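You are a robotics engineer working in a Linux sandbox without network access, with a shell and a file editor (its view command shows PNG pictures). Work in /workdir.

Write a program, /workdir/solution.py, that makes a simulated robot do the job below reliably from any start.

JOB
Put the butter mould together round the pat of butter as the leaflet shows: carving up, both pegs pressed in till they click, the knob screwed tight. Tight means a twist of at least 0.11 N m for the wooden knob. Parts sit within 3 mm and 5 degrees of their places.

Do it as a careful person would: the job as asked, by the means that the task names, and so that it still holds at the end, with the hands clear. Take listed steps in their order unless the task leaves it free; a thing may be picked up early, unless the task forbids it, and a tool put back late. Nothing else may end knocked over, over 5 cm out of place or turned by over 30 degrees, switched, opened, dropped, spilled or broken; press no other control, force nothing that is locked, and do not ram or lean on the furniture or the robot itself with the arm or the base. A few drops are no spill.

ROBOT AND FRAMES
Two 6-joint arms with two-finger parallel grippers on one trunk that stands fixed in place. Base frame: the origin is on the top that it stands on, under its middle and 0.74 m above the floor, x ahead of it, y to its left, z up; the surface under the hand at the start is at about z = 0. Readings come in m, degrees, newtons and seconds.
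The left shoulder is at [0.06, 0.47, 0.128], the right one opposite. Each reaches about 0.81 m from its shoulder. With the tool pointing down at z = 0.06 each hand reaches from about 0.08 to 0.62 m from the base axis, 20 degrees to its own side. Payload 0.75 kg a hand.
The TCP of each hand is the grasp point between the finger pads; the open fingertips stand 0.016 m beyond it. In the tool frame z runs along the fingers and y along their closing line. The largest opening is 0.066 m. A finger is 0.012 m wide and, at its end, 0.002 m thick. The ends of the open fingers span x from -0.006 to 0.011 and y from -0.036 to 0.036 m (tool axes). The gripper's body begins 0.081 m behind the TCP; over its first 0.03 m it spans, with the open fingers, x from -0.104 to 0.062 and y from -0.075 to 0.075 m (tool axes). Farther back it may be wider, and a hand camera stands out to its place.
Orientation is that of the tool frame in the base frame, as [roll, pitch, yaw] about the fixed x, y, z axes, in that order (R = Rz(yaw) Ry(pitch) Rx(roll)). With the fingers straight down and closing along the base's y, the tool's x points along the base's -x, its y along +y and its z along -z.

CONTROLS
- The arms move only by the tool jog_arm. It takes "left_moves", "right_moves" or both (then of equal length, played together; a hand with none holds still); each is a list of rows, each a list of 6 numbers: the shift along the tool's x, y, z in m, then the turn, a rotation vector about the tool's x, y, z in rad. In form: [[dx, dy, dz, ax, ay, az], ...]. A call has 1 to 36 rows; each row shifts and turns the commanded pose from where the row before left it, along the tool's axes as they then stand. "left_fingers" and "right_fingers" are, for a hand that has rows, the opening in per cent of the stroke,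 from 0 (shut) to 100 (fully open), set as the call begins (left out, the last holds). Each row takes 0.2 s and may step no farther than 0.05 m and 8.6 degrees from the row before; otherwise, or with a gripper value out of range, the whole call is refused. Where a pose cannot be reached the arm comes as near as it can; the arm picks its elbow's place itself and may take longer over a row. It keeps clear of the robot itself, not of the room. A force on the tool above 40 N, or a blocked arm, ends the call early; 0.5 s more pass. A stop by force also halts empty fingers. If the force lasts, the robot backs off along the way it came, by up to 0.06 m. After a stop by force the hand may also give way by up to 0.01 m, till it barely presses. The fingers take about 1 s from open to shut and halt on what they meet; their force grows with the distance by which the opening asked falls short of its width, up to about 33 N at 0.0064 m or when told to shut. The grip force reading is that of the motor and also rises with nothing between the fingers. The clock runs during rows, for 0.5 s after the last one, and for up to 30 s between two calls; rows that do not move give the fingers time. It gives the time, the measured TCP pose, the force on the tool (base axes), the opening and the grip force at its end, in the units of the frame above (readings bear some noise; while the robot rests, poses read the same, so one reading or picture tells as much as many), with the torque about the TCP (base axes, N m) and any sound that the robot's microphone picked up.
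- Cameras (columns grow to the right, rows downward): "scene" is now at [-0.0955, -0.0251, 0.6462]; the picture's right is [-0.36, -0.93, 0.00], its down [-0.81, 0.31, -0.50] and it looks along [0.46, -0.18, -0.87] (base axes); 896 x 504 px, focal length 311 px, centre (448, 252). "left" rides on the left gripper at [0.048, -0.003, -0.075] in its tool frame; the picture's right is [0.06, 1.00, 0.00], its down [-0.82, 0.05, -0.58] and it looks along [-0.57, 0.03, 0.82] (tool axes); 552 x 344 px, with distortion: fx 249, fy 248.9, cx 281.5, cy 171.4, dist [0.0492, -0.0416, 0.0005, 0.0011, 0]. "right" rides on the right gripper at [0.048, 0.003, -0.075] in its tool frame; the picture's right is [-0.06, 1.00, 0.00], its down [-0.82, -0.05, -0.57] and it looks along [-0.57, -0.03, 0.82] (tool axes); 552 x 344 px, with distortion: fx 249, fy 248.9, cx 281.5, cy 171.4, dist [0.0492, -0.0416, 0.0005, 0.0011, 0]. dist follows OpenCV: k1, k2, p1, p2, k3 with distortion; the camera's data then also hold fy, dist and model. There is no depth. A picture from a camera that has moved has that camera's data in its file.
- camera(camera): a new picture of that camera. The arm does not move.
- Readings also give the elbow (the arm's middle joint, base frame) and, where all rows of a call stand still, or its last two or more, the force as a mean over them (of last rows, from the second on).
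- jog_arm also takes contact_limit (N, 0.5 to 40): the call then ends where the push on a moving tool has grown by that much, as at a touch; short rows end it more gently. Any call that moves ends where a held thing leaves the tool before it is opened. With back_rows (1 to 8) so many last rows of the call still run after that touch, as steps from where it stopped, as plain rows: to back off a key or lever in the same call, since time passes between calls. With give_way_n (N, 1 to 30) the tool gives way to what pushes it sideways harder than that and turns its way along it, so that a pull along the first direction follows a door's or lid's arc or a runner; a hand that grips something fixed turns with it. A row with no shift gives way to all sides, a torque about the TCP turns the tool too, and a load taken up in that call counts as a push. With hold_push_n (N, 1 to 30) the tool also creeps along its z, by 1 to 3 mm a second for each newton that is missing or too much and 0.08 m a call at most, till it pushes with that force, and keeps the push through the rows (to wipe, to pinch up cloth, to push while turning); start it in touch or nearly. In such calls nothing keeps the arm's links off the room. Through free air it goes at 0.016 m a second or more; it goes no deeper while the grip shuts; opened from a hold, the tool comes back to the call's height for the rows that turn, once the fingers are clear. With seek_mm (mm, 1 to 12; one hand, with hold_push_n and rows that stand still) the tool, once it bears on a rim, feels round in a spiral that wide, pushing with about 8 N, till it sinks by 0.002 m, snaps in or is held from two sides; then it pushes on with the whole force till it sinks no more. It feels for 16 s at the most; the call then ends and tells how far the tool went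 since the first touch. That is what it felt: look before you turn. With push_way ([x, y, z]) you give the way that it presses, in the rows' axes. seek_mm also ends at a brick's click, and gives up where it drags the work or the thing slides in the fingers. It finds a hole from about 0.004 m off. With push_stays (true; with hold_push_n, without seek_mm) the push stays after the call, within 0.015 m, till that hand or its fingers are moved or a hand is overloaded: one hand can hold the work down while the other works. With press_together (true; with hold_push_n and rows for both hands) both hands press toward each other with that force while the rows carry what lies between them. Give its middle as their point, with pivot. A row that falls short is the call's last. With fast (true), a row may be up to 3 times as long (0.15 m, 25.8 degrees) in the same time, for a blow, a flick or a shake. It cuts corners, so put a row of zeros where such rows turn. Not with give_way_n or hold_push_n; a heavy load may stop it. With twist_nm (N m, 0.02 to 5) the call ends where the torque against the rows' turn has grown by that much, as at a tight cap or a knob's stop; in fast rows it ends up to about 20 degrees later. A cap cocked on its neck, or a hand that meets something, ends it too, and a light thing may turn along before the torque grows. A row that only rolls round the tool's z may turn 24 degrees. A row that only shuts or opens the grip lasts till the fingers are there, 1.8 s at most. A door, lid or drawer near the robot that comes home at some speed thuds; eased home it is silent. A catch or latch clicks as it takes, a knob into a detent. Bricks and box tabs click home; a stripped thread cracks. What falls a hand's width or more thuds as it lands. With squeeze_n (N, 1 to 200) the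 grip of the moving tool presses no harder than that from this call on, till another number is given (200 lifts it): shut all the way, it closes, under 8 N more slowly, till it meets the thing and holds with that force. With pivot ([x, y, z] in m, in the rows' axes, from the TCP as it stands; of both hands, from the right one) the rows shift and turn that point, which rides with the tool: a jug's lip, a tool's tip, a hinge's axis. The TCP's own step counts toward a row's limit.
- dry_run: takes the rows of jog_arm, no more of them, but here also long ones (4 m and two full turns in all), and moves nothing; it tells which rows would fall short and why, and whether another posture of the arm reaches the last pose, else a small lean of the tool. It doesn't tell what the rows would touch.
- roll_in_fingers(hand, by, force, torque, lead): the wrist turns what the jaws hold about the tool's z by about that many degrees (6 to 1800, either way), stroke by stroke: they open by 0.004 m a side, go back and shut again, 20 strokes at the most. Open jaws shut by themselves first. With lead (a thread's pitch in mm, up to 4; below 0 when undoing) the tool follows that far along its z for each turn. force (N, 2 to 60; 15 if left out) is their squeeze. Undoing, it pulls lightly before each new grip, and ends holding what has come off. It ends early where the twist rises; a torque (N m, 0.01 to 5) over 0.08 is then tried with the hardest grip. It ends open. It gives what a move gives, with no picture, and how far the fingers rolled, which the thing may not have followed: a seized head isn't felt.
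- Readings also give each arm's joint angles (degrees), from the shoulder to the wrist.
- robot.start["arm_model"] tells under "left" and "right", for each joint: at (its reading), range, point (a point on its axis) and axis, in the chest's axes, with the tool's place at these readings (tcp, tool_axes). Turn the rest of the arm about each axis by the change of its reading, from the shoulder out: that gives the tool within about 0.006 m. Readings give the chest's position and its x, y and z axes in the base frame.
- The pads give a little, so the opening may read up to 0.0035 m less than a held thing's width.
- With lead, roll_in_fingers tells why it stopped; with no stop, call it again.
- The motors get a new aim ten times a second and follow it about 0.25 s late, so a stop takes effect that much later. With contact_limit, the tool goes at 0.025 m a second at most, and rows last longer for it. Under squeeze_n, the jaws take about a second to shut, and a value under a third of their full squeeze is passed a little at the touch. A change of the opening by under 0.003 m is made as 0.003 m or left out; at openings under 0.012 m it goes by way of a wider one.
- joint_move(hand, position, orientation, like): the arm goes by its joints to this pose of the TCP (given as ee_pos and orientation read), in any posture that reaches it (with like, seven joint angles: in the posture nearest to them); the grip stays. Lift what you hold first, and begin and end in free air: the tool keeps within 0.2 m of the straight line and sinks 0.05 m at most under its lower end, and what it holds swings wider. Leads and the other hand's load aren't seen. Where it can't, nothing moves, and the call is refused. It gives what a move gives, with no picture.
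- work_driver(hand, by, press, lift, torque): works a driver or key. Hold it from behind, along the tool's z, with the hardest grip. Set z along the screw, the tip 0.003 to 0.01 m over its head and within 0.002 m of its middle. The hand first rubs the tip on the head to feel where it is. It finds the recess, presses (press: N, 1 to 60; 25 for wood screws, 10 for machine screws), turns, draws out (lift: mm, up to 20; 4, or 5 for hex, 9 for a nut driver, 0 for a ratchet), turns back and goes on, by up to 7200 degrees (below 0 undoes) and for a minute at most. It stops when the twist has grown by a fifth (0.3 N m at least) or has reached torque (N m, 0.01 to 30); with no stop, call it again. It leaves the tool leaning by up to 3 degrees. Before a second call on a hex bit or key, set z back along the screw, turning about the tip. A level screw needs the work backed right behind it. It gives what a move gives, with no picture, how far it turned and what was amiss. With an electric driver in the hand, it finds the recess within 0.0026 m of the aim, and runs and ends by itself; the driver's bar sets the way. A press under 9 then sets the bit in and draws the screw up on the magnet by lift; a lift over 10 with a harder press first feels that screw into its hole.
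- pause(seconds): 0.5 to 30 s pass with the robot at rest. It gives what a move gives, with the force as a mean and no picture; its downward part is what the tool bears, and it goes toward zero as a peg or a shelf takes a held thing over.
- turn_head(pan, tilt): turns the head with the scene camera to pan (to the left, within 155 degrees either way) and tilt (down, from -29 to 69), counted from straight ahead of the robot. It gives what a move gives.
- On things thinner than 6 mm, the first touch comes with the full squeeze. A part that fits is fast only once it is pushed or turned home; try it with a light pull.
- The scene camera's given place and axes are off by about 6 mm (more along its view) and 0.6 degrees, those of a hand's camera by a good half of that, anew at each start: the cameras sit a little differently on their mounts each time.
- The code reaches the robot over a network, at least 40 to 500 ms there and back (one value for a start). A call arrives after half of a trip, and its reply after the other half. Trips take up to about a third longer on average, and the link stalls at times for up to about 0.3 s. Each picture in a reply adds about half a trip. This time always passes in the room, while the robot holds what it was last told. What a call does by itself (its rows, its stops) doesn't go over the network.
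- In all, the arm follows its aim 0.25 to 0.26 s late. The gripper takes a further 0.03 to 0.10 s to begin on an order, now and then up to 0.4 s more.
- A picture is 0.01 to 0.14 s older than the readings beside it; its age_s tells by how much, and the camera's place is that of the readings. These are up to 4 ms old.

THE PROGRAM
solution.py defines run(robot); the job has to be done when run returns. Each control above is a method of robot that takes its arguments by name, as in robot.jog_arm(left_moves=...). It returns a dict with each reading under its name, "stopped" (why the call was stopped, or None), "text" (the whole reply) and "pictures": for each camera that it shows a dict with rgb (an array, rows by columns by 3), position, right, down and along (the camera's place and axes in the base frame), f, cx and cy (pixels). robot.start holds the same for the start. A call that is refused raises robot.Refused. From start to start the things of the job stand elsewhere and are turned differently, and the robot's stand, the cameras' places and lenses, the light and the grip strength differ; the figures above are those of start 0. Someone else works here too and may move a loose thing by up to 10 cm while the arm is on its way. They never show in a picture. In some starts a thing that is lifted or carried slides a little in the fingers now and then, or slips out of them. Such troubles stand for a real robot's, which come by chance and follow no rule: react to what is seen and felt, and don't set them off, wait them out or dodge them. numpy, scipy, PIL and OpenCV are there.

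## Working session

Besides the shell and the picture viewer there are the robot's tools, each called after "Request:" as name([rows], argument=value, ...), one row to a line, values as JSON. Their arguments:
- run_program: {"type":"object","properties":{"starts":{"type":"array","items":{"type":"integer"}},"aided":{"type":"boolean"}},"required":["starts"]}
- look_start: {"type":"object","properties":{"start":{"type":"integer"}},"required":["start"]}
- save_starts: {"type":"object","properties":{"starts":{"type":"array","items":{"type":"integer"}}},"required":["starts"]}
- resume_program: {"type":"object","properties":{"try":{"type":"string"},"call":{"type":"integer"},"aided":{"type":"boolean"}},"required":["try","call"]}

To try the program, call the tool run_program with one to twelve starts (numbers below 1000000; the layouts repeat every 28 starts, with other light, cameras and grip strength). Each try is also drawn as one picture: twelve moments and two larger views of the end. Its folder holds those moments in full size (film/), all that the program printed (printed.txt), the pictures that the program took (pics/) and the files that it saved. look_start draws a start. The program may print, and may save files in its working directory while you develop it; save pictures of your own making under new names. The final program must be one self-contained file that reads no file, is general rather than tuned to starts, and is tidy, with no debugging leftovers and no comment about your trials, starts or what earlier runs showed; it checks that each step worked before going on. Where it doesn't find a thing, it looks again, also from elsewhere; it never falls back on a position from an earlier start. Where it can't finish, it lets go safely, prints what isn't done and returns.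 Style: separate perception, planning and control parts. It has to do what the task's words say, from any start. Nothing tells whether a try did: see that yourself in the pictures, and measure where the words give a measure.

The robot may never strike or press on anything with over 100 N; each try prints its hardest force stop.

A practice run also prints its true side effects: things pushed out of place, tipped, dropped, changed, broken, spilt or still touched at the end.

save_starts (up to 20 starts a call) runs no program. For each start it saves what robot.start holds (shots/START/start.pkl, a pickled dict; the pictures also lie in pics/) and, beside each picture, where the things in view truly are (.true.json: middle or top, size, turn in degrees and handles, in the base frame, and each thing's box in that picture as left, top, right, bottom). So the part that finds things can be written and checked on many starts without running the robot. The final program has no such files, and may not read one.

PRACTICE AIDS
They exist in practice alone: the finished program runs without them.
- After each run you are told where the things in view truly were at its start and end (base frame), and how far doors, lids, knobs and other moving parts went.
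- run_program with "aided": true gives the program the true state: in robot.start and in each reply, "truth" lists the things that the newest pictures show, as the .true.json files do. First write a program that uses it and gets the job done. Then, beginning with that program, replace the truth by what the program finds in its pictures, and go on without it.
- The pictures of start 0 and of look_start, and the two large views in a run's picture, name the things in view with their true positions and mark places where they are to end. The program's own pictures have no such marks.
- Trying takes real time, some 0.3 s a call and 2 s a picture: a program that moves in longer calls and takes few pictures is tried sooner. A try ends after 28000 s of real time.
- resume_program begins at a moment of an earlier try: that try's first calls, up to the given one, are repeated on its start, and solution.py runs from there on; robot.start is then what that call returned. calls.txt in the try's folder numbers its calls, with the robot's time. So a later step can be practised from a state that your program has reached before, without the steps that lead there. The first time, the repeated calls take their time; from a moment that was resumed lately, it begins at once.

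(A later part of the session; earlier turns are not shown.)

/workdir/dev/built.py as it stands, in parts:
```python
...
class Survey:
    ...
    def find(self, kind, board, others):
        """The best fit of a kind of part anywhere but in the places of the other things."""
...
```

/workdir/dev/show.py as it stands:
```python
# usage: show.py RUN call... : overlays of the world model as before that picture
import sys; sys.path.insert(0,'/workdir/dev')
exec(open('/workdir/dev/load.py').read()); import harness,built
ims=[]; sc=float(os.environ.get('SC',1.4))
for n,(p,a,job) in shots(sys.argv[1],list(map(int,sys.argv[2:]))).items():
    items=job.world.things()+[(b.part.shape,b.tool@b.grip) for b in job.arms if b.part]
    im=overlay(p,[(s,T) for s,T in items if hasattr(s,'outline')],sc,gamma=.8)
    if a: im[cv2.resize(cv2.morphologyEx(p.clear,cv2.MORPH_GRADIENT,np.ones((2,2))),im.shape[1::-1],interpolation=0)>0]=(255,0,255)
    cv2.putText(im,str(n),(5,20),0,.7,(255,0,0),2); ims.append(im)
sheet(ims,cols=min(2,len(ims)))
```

```bash
cd /workdir && SC=1.4 python dev/show.py 062_start181 653 654 659 660 665 666 788 789; awk '$1>=655 && $1<=670' runs/062_start181/dbg.txt | cut -c1-150
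```

```text
655 settle [ 0.24 -1.27  0.24 -0.01  0.08 -0.09]
656 settle [ 0.23  0.44 -0.25 -0.05 -0.04  0.27]
657 peg (0, 0) [-0.14 -0.16 73.75 -0.03 -0.   -0.  ] [-0.8  0.9 -1.3]
660 fits 0.86/109 0.86/77 0.73/475 0.76/91
660 fuse [0.94 0.98 0.99 0.92] [-1.56 -2.36  1.75  0.09  0.34  0.43]
660 base [ 0.29 -0.95 -1.42 -0.55 -0.34 -0.12]
660 grip [ 0.02 -0.09  0.04 -0.21 -0.72  0.13]
660 stands [ 0.94 -1.64 46.03 -0.09 -0.43  0.26]
661 settle [-0.17  1.32 -0.05  0.07 -0.04  0.26]
662 settle [-0.56  0.21 -0.75  0.19  0.12 -0.19]
663 peg (0, 0) [ 0.86 -1.95  9.97 -0.7  -0.43  0.05] [ 5.1 -6.3  3.8]
666 fits 0.84/120 0.87/76 0.71/466 0.83/83
666 fuse [0.7  0.98 0.99 1.  ] [-1.29 -2.87  1.27 -0.26  0.03  0.5 ]
666 base [-0.04  0.63  0.79 -0.75  0.21  0.45]
666 grip [-0.41 -0.06  0.27 -0.46  2.64  0.28]
666 stands [-0.18 -3.04 42.62  3.35  0.71 -0.25]
667 settle [-1.01  0.66 -2.37  0.21  0.17  0.04]
668 settle [-0.2  -0.11 -1.47  0.05 -0.13  0.05]
669 peg (0, 0) [ 1.16 -1.6   8.97 -0.76 -0.41  0.18] [-0.4  1.2  0.1]
```

View /tmp/a.png

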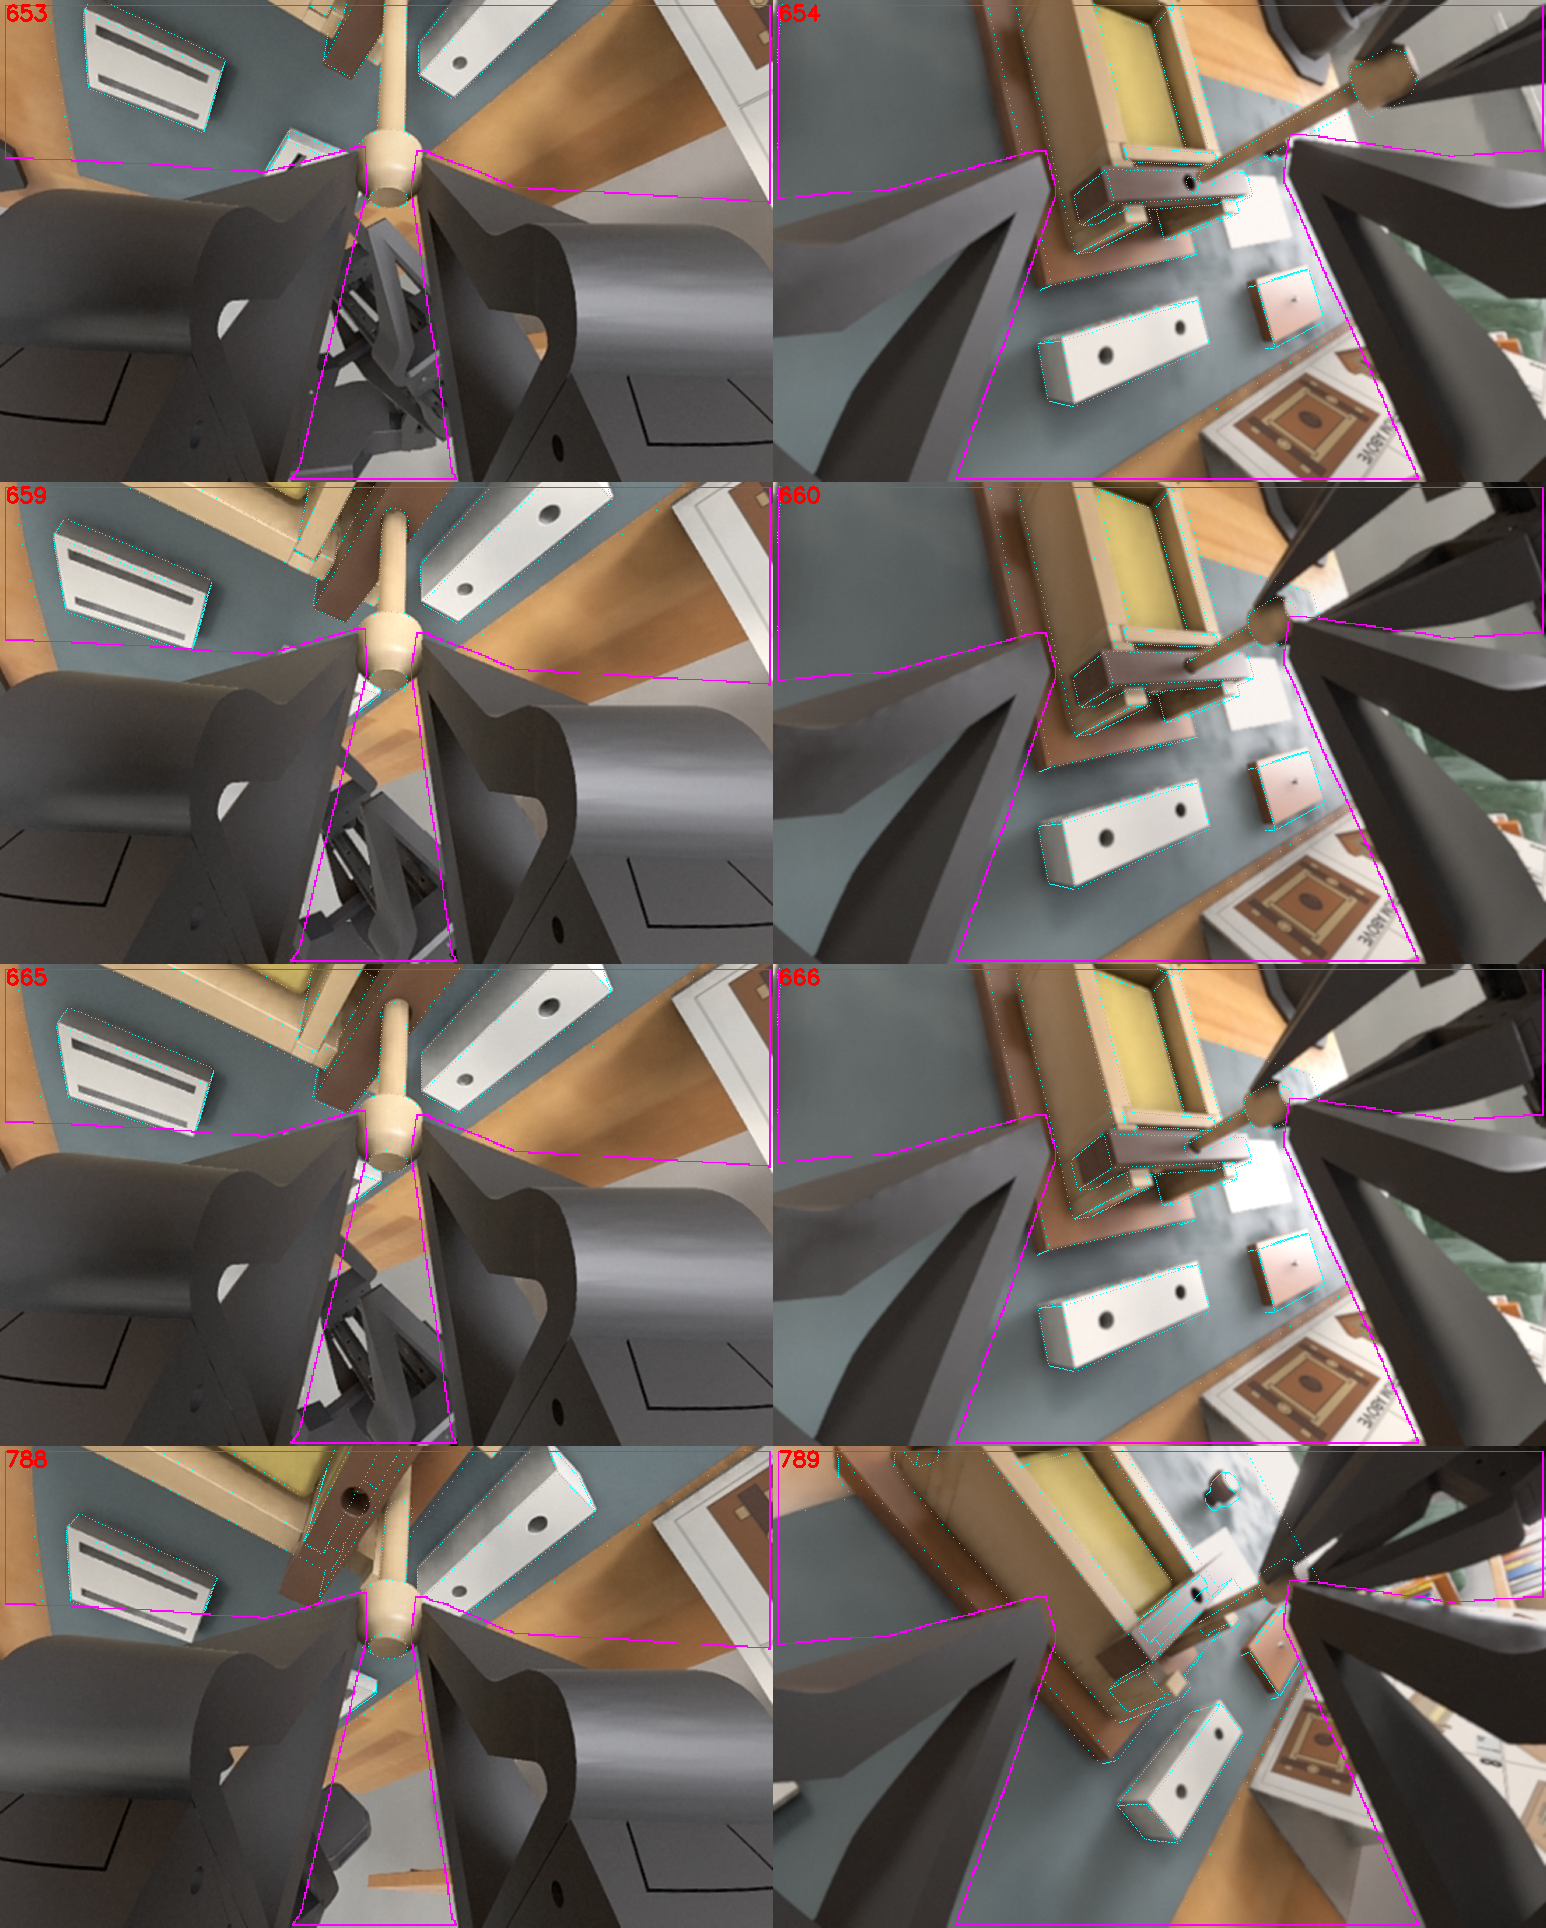

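```bash
cd /workdir && cat > /tmp/t21.py <<'EOF'
import glob,re
import numpy as np
np.set_printoptions(precision=1,suppress=True,linewidth=200)
one,two=[],[]
for f in sorted(glob.glob('/workdir/runs/0[3-6]*/dbg.txt')):
    L=open(f).read().split('\n'); lean=None
    for i,l in enumerate(L):
        w=l.split()
        if len(w)>2 and w[1]=='ROUTE': lean=w[-2]
        if len(w)>4 and w[1]=='peg' and w[2].startswith('('):
            v=[float(x) for x in l[l.find('[')+1:l.find(']')].split()]
            nxt=next((m for m in L[i+1:] if len(m.split())>1 and m.split()[1] in('press','peg','MISHAP')),'')
            (one if v[2]>40 else two).append((v[2],f.split('/')[-2],w[0],w[2]+w[3],lean,v[0],v[1],nxt[:90]))
print(len(one),np.histogram([x[0] for x in one],np.arange(68,88,1))[0])
print(len(two),np.histogram([x[0] for x in two],np.arange(0,18,1))[0])
for x in sorted(two):
    if x[0]>7.7: print(x)
for x in sorted(one):
    if x[0]>76.3: print(x)
EOF
python /tmp/t21.py
```

```text
205 [ 2  6  6  8 25 48 62 23  7  0  2  1  6  6  1  0  1  0  0]
250 [ 0  0  0  0  0  4 91 88 16 25  1  0 16  9  0  0  0]
(7.71, '059_start153', '553', '(0,0)', '-0.87', 0.39, -1.17, '561 press 9 [0.7 0.7 8.2] [ 0.68  1.62  5.32  0.33 -0.1   0.27] ')
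(7.73, '058_start143', '671', '(1,1)', '-0.87', 1.83, -0.09, '679 press 9 [ 1.6 -1.6  8.2] [ 0.19  0.44  6.26  0.16 -0.01  0.2 ] ')
(7.77, '050_start50', '522', '(0,0)', '-0.94', 1.47, 1.01, '530 press 9 [ 0.7  3.6 10.6] [-0.21  0.91  6.06  0.33 -0.   -0.13] ')
(7.77, '056_start112', '967', '(0,0)', '-0.77', 0.87, -0.75, '977 press 9 [-1.2  2.9 10.8] [-0.68 -0.81  7.71 -0.53 -0.2   0.27] ')
(7.82, '059_start158', '460', '(0,0)', '-0.94', 0.58, 1.91, '468 press 9 [-2.5 -3.7  7.6] [-0.2  -0.32  6.02  0.07  0.01  0.  ] ')
(7.83, '051_start58', '507', '(0,0)', '-0.94', 1.24, -1.67, '515 press 9 [ 2.  -4.2  9.4] [ 0.8   0.14  5.46  0.02 -0.    0.07] ')
(7.91, '050_start41', '480', '(0,0)', '-0.94', 1.12, 1.64, '490 press 9 [-1.3 -1.9  7.4] [-0.78  0.09  6.23 -0.07  0.12  0.16] ')
(8.27, '054_start120', '832', '(0,0)', '-0.87', -1.27, 0.54, '842 press 9 [  3.5 -10.5  12.2] [-0.6   0.43  7.08 -0.27 -0.1  -0.06] ')
(8.34, '059_start162', '597', '(0,0)', '-0.94', 1.78, 1.3, '606 press 9 [-1.6 -3.5  8.6] [-0.46  0.81  5.65  0.08 -0.06  0.04] ')
(8.45, '055_start115', '897', '(0,1)', '-0.87', 0.98, 0.05, '906 press 9 [-2.1  3.8  6.2] [-1.19  1.55  4.28  0.41 -0.01  0.05] ')
(8.57, '050_start43', '534', '(0,0)', '-0.94', 0.96, 1.85, '539 peg (0, 0) [ 0.43  0.65  6.84  0.67 -0.31 -0.17] [1.2 2.  0.5]')
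(8.61, '059_start162', '592', '(0,0)', '-0.94', 2.11, 1.64, '597 peg (0, 0) [ 1.78  1.3   8.34  0.42 -0.56  0.09] [2.  4.1 1.7]')
(8.7, '062_start181', '682', '(-1,0)', '-0.87', -0.35, -2.03, '687 peg (0, 1) [ 1.26 -1.96 12.94 -1.18 -0.8   0.28] [ 4.9 -7.7  7.3]')
(8.75, '060_start166', '516', '(0,0)', '-0.94', 0.94, 1.82, '521 peg (0, 0) [ 0.79  1.09  7.44  0.39 -0.38 -0.02] [2.6 3.3 3. ]')
(8.86, '049_start9', '637', '(0,0)', '-0.94', 1.83, 1.2, '644 peg (0, 0) [ 0.93  0.22  6.92  0.13 -0.49 -0.2 ] [ 0.4  1.3 -1.3]')
(8.88, '062_start164', '569', '(0,0)', '-0.94', 1.86, -0.86, '575 peg (0, 0) [ 0.87 -1.01  7.33 -0.43 -0.19  0.19] [-3.2  4.4 -0.3]')
(8.89, '058_start144', '495', '(0,0)', '-0.94', 1.46, 1.28, '501 peg (1, 0) [ 1.52  1.11  6.94  0.44 -0.41 -0.14] [1.6 4.5 1.7]')
(8.9, '058_start144', '490', '(0,0)', '-0.94', 1.2, 1.53, '495 peg (0, 0) [ 1.46  1.28  8.89  0.61 -0.59 -0.18] [1.9 3.5 2.7]')
(8.9, '060_start164', '928', '(0,0)', '-0.94', 1.53, -1.99, '934 peg (0, 0) [ 1.78 -1.86  6.8  -0.45 -0.49 -0.32] [ 4.7 -7.9  5.7]')
(8.91, '055_start115', '878', '(0,0)', '-0.87', 1.38, -0.8, '883 peg (1, 0) [ 2.49 -0.77  9.31 -0.2  -0.64 -0.13] [ 3.  -5.6  4.4]')
(8.95, '058_start143', '651', '(-1,0)', '-0.87', -0.56, -0.1, '658 peg (0, 1) [ 1.1  -0.18  9.78 -0.43 -0.45 -0.01] [ 0.9 -2.5  2.2]')
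(8.97, '059_start154', '501', '(0,0)', '-0.94', 0.8, 1.71, '508 peg (0, 0) [ 0.65 -0.23  7.22  0.3  -0.15 -0.11] [-2.4 -4.2 -0.6]')
(8.97, '062_start181', '669', '(0,0)', '-0.87', 1.16, -1.6, '676 peg (1, 0) [ 1.82 -3.8  12.69 -1.13 -0.81 -0.07] [ 2.1 -3.8  4.9]')
(9.06, '060_start171', '557', '(0,0)', '-0.87', 1.67, 2.12, '564 peg (0, 0) [ 1.56  0.89  7.25  0.49 -0.35  0.04] [-0.8 -3.3  0.1]')
(9.11, '050_start36', '655', '(0,0)', '-0.94', 1.39, 1.72, '662 peg (0, 0) [ 1.06  1.17  7.44  0.55 -0.34 -0.11] [-3.4 -8.2 -3.6]')
(9.14, '058_start143', '664', '(0,-1)', '-0.87', 2.4, -1.4, '671 peg (1, 1) [ 1.83 -0.09  7.73 -0.27 -0.56 -0.01] [ 1.1 -4.   2.4]')
(9.22, '060_start175', '616', '(0,0)', '-0.87', 1.04, -1.96, '622 peg (0, 0) [ 0.69 -1.26  9.35 -0.6  -0.54  0.22] [ 1.7 -3.2  2.2]')
(9.27, '051_start59', '604', '(0,0)', '-0.87', 0.94, 1.46, '609 peg (0, 0) [ 2.23  1.21  9.45  0.75 -0.23 -0.54] [-1.9 -3.   2.1]')
(9.31, '055_start115', '883', '(1,0)', '-0.87', 2.49, -0.77, '890 peg (-1, 0) [ 1.25 -1.57 12.49 -0.74 -0.56  0.29] [ 1.8 -3.   4.2]')
(9.32, '049_start32', '600', '(0,0)', '-0.94', 0.74, 1.23, '607 peg (0, 0) [ 0.56  0.56  9.42  0.41 -0.32 -0.01] [4.  6.1 4.2]')
(9.32, '050_start38', '514', '(0,0)', '-0.87', 1.36, 1.13, '519 peg (0, 0) [ 0.91  1.3   7.62  0.43 -0.29  0.14] [ 1.3  1.  -0.2]')
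(9.34, '059_start153', '547', '(0,0)', '-0.87', 0.79, -1.54, '553 peg (0, 0) [ 0.39 -1.17  7.71 -0.39 -0.18 -0.12] [-0.1  0.  -0.5]')
(9.35, '060_start175', '622', '(0,0)', '-0.87', 0.69, -1.26, '627 peg (1, 0) [ 1.34 -1.9   9.58 -0.75 -0.49 -0.02] [ 2.1 -5.   4. ]')
(9.4, '054_start123', '628', '(0,0)', '-0.98', 0.66, 1.59, '634 peg (0, 0) [ 0.95  1.17  6.95  0.52 -0.25 -0.01] [3.8 8.  3.5]')
(9.4, '058_start143', '639', '(0,0)', '-0.87', 2.69, -1.56, '644 peg (1, 0) [ 3.39 -1.12 10.51 -0.64 -0.62  0.1 ] [ 4.  -6.3  7.3]')
(9.42, '049_start32', '607', '(0,0)', '-0.94', 0.56, 0.56, '613 peg (1, 0) [ 1.28  0.91  7.04  0.32 -0.17  0.1 ] [-0.8 -1.6 -1.3]')
(9.43, '050_start41', '539', '(0,0)', '-0.87', 1.61, -2.45, '544 peg (1, 0) [ 1.97 -2.42 12.82 -1.09 -0.74 -0.47] [ 2.5 -4.1  4.9]')
(9.44, '051_start58', '501', '(0,0)', '-0.94', 0.62, -1.6, '507 peg (0, 0) [ 1.24 -1.67  7.83 -0.59 -0.3   0.06] [ 2.  -4.5  3.5]')
(9.45, '051_start59', '609', '(0,0)', '-0.87', 2.23, 1.21, '615 peg (1, 0) [ 2.05  1.46  9.48  0.57 -0.27 -0.62] [ 0.  -1.   3.5]')
(9.48, '051_start59', '615', '(1,0)', '-0.87', 2.05, 1.46, '621 peg (-1, 0) [-0.24  1.46  7.57  0.42 -0.42 -0.17] [ 1.4  2.2 -0.2]')
(9.5, '060_start175', '634', '(-1,0)', '-0.87', 0.07, -1.71, '641 peg (0, 1) [ 0.07 -0.58  7.43 -0.64 -0.31 -0.05] [-0.2 -0.7  0.5]')
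(9.58, '060_start175', '627', '(1,0)', '-0.87', 1.34, -1.9, '634 peg (-1, 0) [ 0.07 -1.71  9.5  -0.67 -0.46  0.13] [ 1.3 -3.5  2.6]')
(9.68, '055_start115', '871', '(0,0)', '-0.87', 1.05, -1.21, '878 peg (0, 0) [ 1.38 -0.8   8.91 -0.52 -0.68 -0.06] [ 4.9 -6.6  5.7]')
(9.71, '058_start143', '634', '(0,0)', '-0.87', 1.46, -1.25, '639 peg (0, 0) [ 2.69 -1.56  9.4  -0.49 -0.72  0.01] [ 1.7 -2.5  1.7]')
(9.78, '058_start143', '658', '(0,1)', '-0.87', 1.1, -0.18, '664 peg (0, -1) [ 2.4  -1.4   9.14 -0.4  -0.62  0.26] [ 2.3 -4.9  2.3]')
(9.83, '048_start31', '528', '(0,0)', '-0.87', 1.76, -0.85, '533 peg (0, 0) [ 1.28 -0.8   7.54 -0.26 -0.6   0.03] [-2.   4.7 -0.6]')
(9.97, '050_start41', '534', '(0,0)', '-0.87', 0.87, -1.78, '539 peg (0, 0) [ 1.61 -2.45  9.43 -0.67 -0.45 -0.1 ] [-1.   1.   0.6]')
(9.97, '062_start181', '663', '(0,0)', '-0.87', 0.86, -1.95, '669 peg (0, 0) [ 1.16 -1.6   8.97 -0.76 -0.41  0.18] [-0.4  1.2  0.1]')
(10.51, '058_start143', '644', '(1,0)', '-0.87', 3.39, -1.12, '651 peg (-1, 0) [-0.56 -0.1   8.95 -0.35 -0.54  0.23] [ 4.  -7.1  2.7]')
(12.32, '062_start181', '706', '(-1,-1)', '-0.87', 0.07, -2.87, '706 MISHAP the peg finds no way in')
(12.36, '058_start140', '504', '(0,0)', '-0.94', 0.7, 2.11, '510 peg (0, 0) [ 1.52  1.04 13.33  1.06 -0.6   0.17] [-2.4 -4.2  2.2]')
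(12.4, '062_start181', '786', '(0,0)', '-0.89', 1.48, -4.1, '792 peg (0, 0) [ 1.1  -0.4   7.64 -0.58 -0.28 -0.17] [ 0.5 -1.2  1.6]')
(12.44, '059_start161', '499', '(0,0)', '-0.94', 2.7, -1.16, '505 peg (0, 0) [ 0.65 -1.22  7.21 -0.54 -0.15  0.03] [ 1.1 -0.1  3.2]')
(12.49, '050_start41', '550', '(-1,0)', '-0.87', 0.88, -3.68, '557 peg (0, 1) [ 1.22 -2.79 12.98 -1.02 -0.59 -0.18] [ 0.7 -4.5  4. ]')
(12.49, '055_start115', '890', '(-1,0)', '-0.87', 1.25, -1.57, '897 peg (0, 1) [ 0.98  0.05  8.45 -0.38 -0.47 -0.37] [ 4.9 -6.7  4. ]')
(12.69, '062_start181', '676', '(1,0)', '-0.87', 1.82, -3.8, '682 peg (-1, 0) [-0.35 -2.03  8.7  -0.6  -0.5   0.11] [ 2.5 -3.4  2.1]')
(12.74, '062_start181', '701', '(1,1)', '-0.87', 1.88, -2.58, '706 peg (-1, -1) [ 0.07 -2.87 12.32 -0.97 -0.82 -0.22] [ 1.9 -4.3  5.3]')
(12.79, '050_start41', '475', '(0,0)', '-0.94', 2.28, 3.14, '480 peg (0, 0) [ 1.12  1.64  7.91  0.55 -0.32 -0.33] [2.5 5.1 3.2]')
(12.82, '050_start41', '544', '(1,0)', '-0.87', 1.97, -2.42, '550 peg (-1, 0) [ 0.88 -3.68 12.49 -1.15 -0.73 -0.02] [ 6.1 -8.5  7.2]')
(12.84, '058_start150', '479', '(0,1)', '-0.94', 2.58, 3.58, '485 peg (0, -1) [ 0.5   0.39  7.13  0.49 -0.44 -0.  ] [-1.6 -2.5 -1.5]')
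(12.85, '050_start50', '517', '(0,0)', '-0.94', 2.71, 1.37, '522 peg (0, 0) [ 1.47  1.01  7.77  0.5  -0.72 -0.05] [4.3 8.6 4.1]')
(12.94, '062_start181', '687', '(0,1)', '-0.87', 1.26, -1.96, '694 peg (0, -1) [ 1.04 -3.29 13.01 -1.23 -0.79 -0.05] [ 4.7 -7.9  8.1]')
(12.96, '050_start38', '457', '(0,0)', '-0.94', 1.87, 3.93, '464 peg (0, 0) [ 0.81  1.59  6.44  0.47 -0.17 -0.25] [2.1 5.7 3.8]')
(12.97, '058_start150', '461', '(0,0)', '-0.94', 1.53, 3.04, '466 peg (1, 0) [ 2.    3.44 13.06  1.54 -0.57 -0.08] [ 0.1 -1.7  5.9]')
(12.98, '050_start41', '557', '(0,1)', '-0.87', 1.22, -2.79, '563 peg (0, -1) [ 0.83 -2.19  6.95 -0.52 -0.14  0.02] [ 4.7 -7.6  3.7]')
(13.01, '058_start150', '455', '(0,0)', '-0.94', 2.02, 2.82, '461 peg (0, 0) [ 1.53  3.04 12.97  1.31 -0.53 -0.26] [1.  2.7 6.9]')
(13.01, '062_start181', '694', '(0,-1)', '-0.87', 1.04, -3.29, '701 peg (1, 1) [ 1.88 -2.58 12.74 -1.04 -0.85 -0.36] [ 4.4 -6.3  5.6]')
(13.06, '058_start150', '466', '(1,0)', '-0.94', 2.0, 3.44, '473 peg (-1, 0) [ 0.88  2.9  13.17  1.3  -0.61 -0.03] [1.5 2.9 5.6]')
(13.07, '048_start39', '460', '(0,0)', '-0.98', 1.14, 1.35, '467 peg (0, 0) [ 0.21  0.19  7.11  0.36 -0.15 -0.07] [ 0.4  1.9 -0.9]')
(13.09, '059_start158', '511', '(0,0)', '-0.94', 1.96, -1.34, '518 peg (0, 0) [ 0.21 -1.    7.14 -0.5  -0.24 -0.17] [-1.8  2.3  0.2]')
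(13.1, '049_start2', '604', '(0,0)', '-0.94', 0.84, -3.27, '610 peg (0, 0) [ 1.91 -2.4  13.4  -1.48 -0.83 -0.08] [ 2.5 -4.4  4.2]')
(13.17, '058_start150', '473', '(-1,0)', '-0.94', 0.88, 2.9, '479 peg (0, 1) [ 2.58  3.58 12.84  1.3  -0.89  0.46] [ 0.2 -0.2  3.4]')
(13.33, '058_start140', '510', '(0,0)', '-0.94', 1.52, 1.04, '516 peg (1, 0) [ 1.45  1.19  7.19  0.58 -0.34 -0.12] [0.8 3.3 1.5]')
(13.4, '049_start2', '610', '(0,0)', '-0.94', 1.91, -2.4, '617 peg (1, 0) [ 1.15 -0.04  6.12 -0.49 -0.32  0.26] [ 1.6 -5.6  1.7]')
(76.42, '049_start18', '454', '(0,0)', '-0.98', 0.92, 0.91, '461 peg (0, 0) [ 0.59  1.07  7.42  0.47 -0.23 -0.07] [2.8 5.3 4.4]')
(76.64, '062_start181', '869', '(0,0)', '-0.94', 0.64, 0.0, '876 peg (0, 0) [ 0.81 -1.36  7.55 -0.22 -0.5   0.22] [ 1.6 -1.9  1.5]')
(76.73, '062_start181', '605', '(0,0)', '-0.94', 0.28, 1.24, '610 peg (0, 0) [ 0.55  1.73  7.15  0.44 -0.35 -0.01] [0.4 1.7 2.6]')
(76.85, '058_start148', '652', '(0,0)', '-0.98', 0.37, 1.05, '659 peg (0, 0) [ 0.67  1.29  7.36  0.43 -0.2  -0.01] [1.7 3.1 1.1]')
(76.85, '059_start153', '541', '(0,0)', '-0.87', -0.03, -0.08, '547 peg (0, 0) [ 0.79 -1.54  9.34 -0.48 -0.46  0.28] [-0.9  1.5  0.9]')
(76.98, '054_start120', '825', '(0,0)', '-0.87', 0.08, 0.07, '832 peg (0, 0) [-1.27  0.54  8.27  0.14  0.7  -0.05] [-2.2  5.4  1.3]')
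(78.85, '060_start175', '605', '(0,0)', '-0.87', 0.9, -1.96, '611 peg (0, 0) [ 0.36  0.21 75.7  -0.2  -0.12  0.34] [ 0.2 -1.3  0.6]')
(78.91, '050_start36', '643', '(0,0)', '-0.94', 0.83, -0.18, '650 peg (0, 0) [ 0.21  0.67 70.08 -0.    0.08  0.06] [ 3.1  5.3 -0.6]')
(79.05, '062_start181', '737', '(1,0)', '-0.77', 2.77, -0.88, '744 peg (-1, 0) [ 2.22 -1.16 84.53 -1.16 -0.87  0.34] [ 2.6 -0.9  5.3]')
(80.07, '062_start181', '730', '(0,0)', '-0.77', 2.49, -0.63, '737 peg (1, 0) [ 2.77 -0.88 79.05 -0.56 -0.29 -0.09] [ 2.9 -2.1  3.1]')
(80.39, '060_start169', '481', '(0,0)', '-0.94', 1.48, -0.25, '486 peg (0, 0) [-0.01 -0.18 75.2  -0.12 -0.14 -0.09] [ 0.2  0.3 -0.5]')
(80.4, '062_start181', '751', '(0,1)', '-0.77', 3.94, 1.51, '758 peg (0, -1) [ 2.62  0.68 75.69 -0.11 -0.44 -0.07] [ 0.4  1.9 -0.4]')
(80.5, '054_start118', '626', '(0,0)', '-0.94', 0.72, -3.38, '633 peg (0, 0) [-0.3   0.8  73.46 -0.08 -0.12 -0.26] [-1.   2.2 -2.1]')
(80.74, '049_start6', '643', '(1,0)', '-0.94', 2.55, -3.27, '650 peg (-1, 0) [-0.65 -0.63 73.64 -0.15 -0.21 -0.09] [ 2.3 -5.2  2.5]')
(80.88, '059_start153', '485', '(0,0)', '-0.94', 0.79, 1.59, '491 peg (0, 0) [-0.99 -1.4  73.67 -0.19  0.1  -0.11] [-1.2 -2.8 -2.9]')
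(81.01, '060_start174', '529', '(0,0)', '-0.94', 2.04, -3.8, '536 peg (0, 0) [ 0.58 -0.14 73.11  0.1  -0.31 -0.04] [ 1.3 -2.2 -2.1]')
(81.06, '049_start6', '636', '(0,0)', '-0.94', 2.58, -3.06, '643 peg (1, 0) [ 2.55 -3.27 80.74 -1.26 -0.47 -0.17] [ 1.4 -3.2  5.5]')
(81.16, '050_start48', '548', '(0,0)', '-0.94', 1.69, 2.01, '553 peg (0, 0) [-0.05 -0.3  71.37 -0.18 -0.02  0.09] [-0.2 -2.3 -1.9]')
(81.31, '058_start140', '492', '(0,0)', '-0.94', 0.36, 0.56, '497 peg (0, 0) [-0.75 -0.22 72.7   0.14  0.09 -0.18] [-1.9 -1.4 -2.5]')
(81.49, '062_start181', '723', '(0,0)', '-0.77', 3.41, -0.14, '730 peg (0, 0) [ 2.49 -0.63 80.07 -0.94 -0.72  0.22] [ 6.4 -6.6  4.4]')
(81.73, '049_start6', '630', '(0,0)', '-0.94', 1.21, -2.69, '636 peg (0, 0) [ 2.58 -3.06 81.06 -1.09 -0.59 -0.25] [ 1.9 -3.8  5.2]')
(82.67, '062_start183', '529', '(0,0)', '-0.94', -0.36, 0.11, '536 peg (0, 0) [ 0.79  0.38 69.   -0.04  0.04 -0.26] [5.7 9.3 2. ]')
(84.53, '062_start181', '744', '(-1,0)', '-0.77', 2.22, -1.16, '751 peg (0, 1) [ 3.94  1.51 80.4  -0.96 -0.59  0.4 ] [ 6.5 -5.4  4.9]')
```

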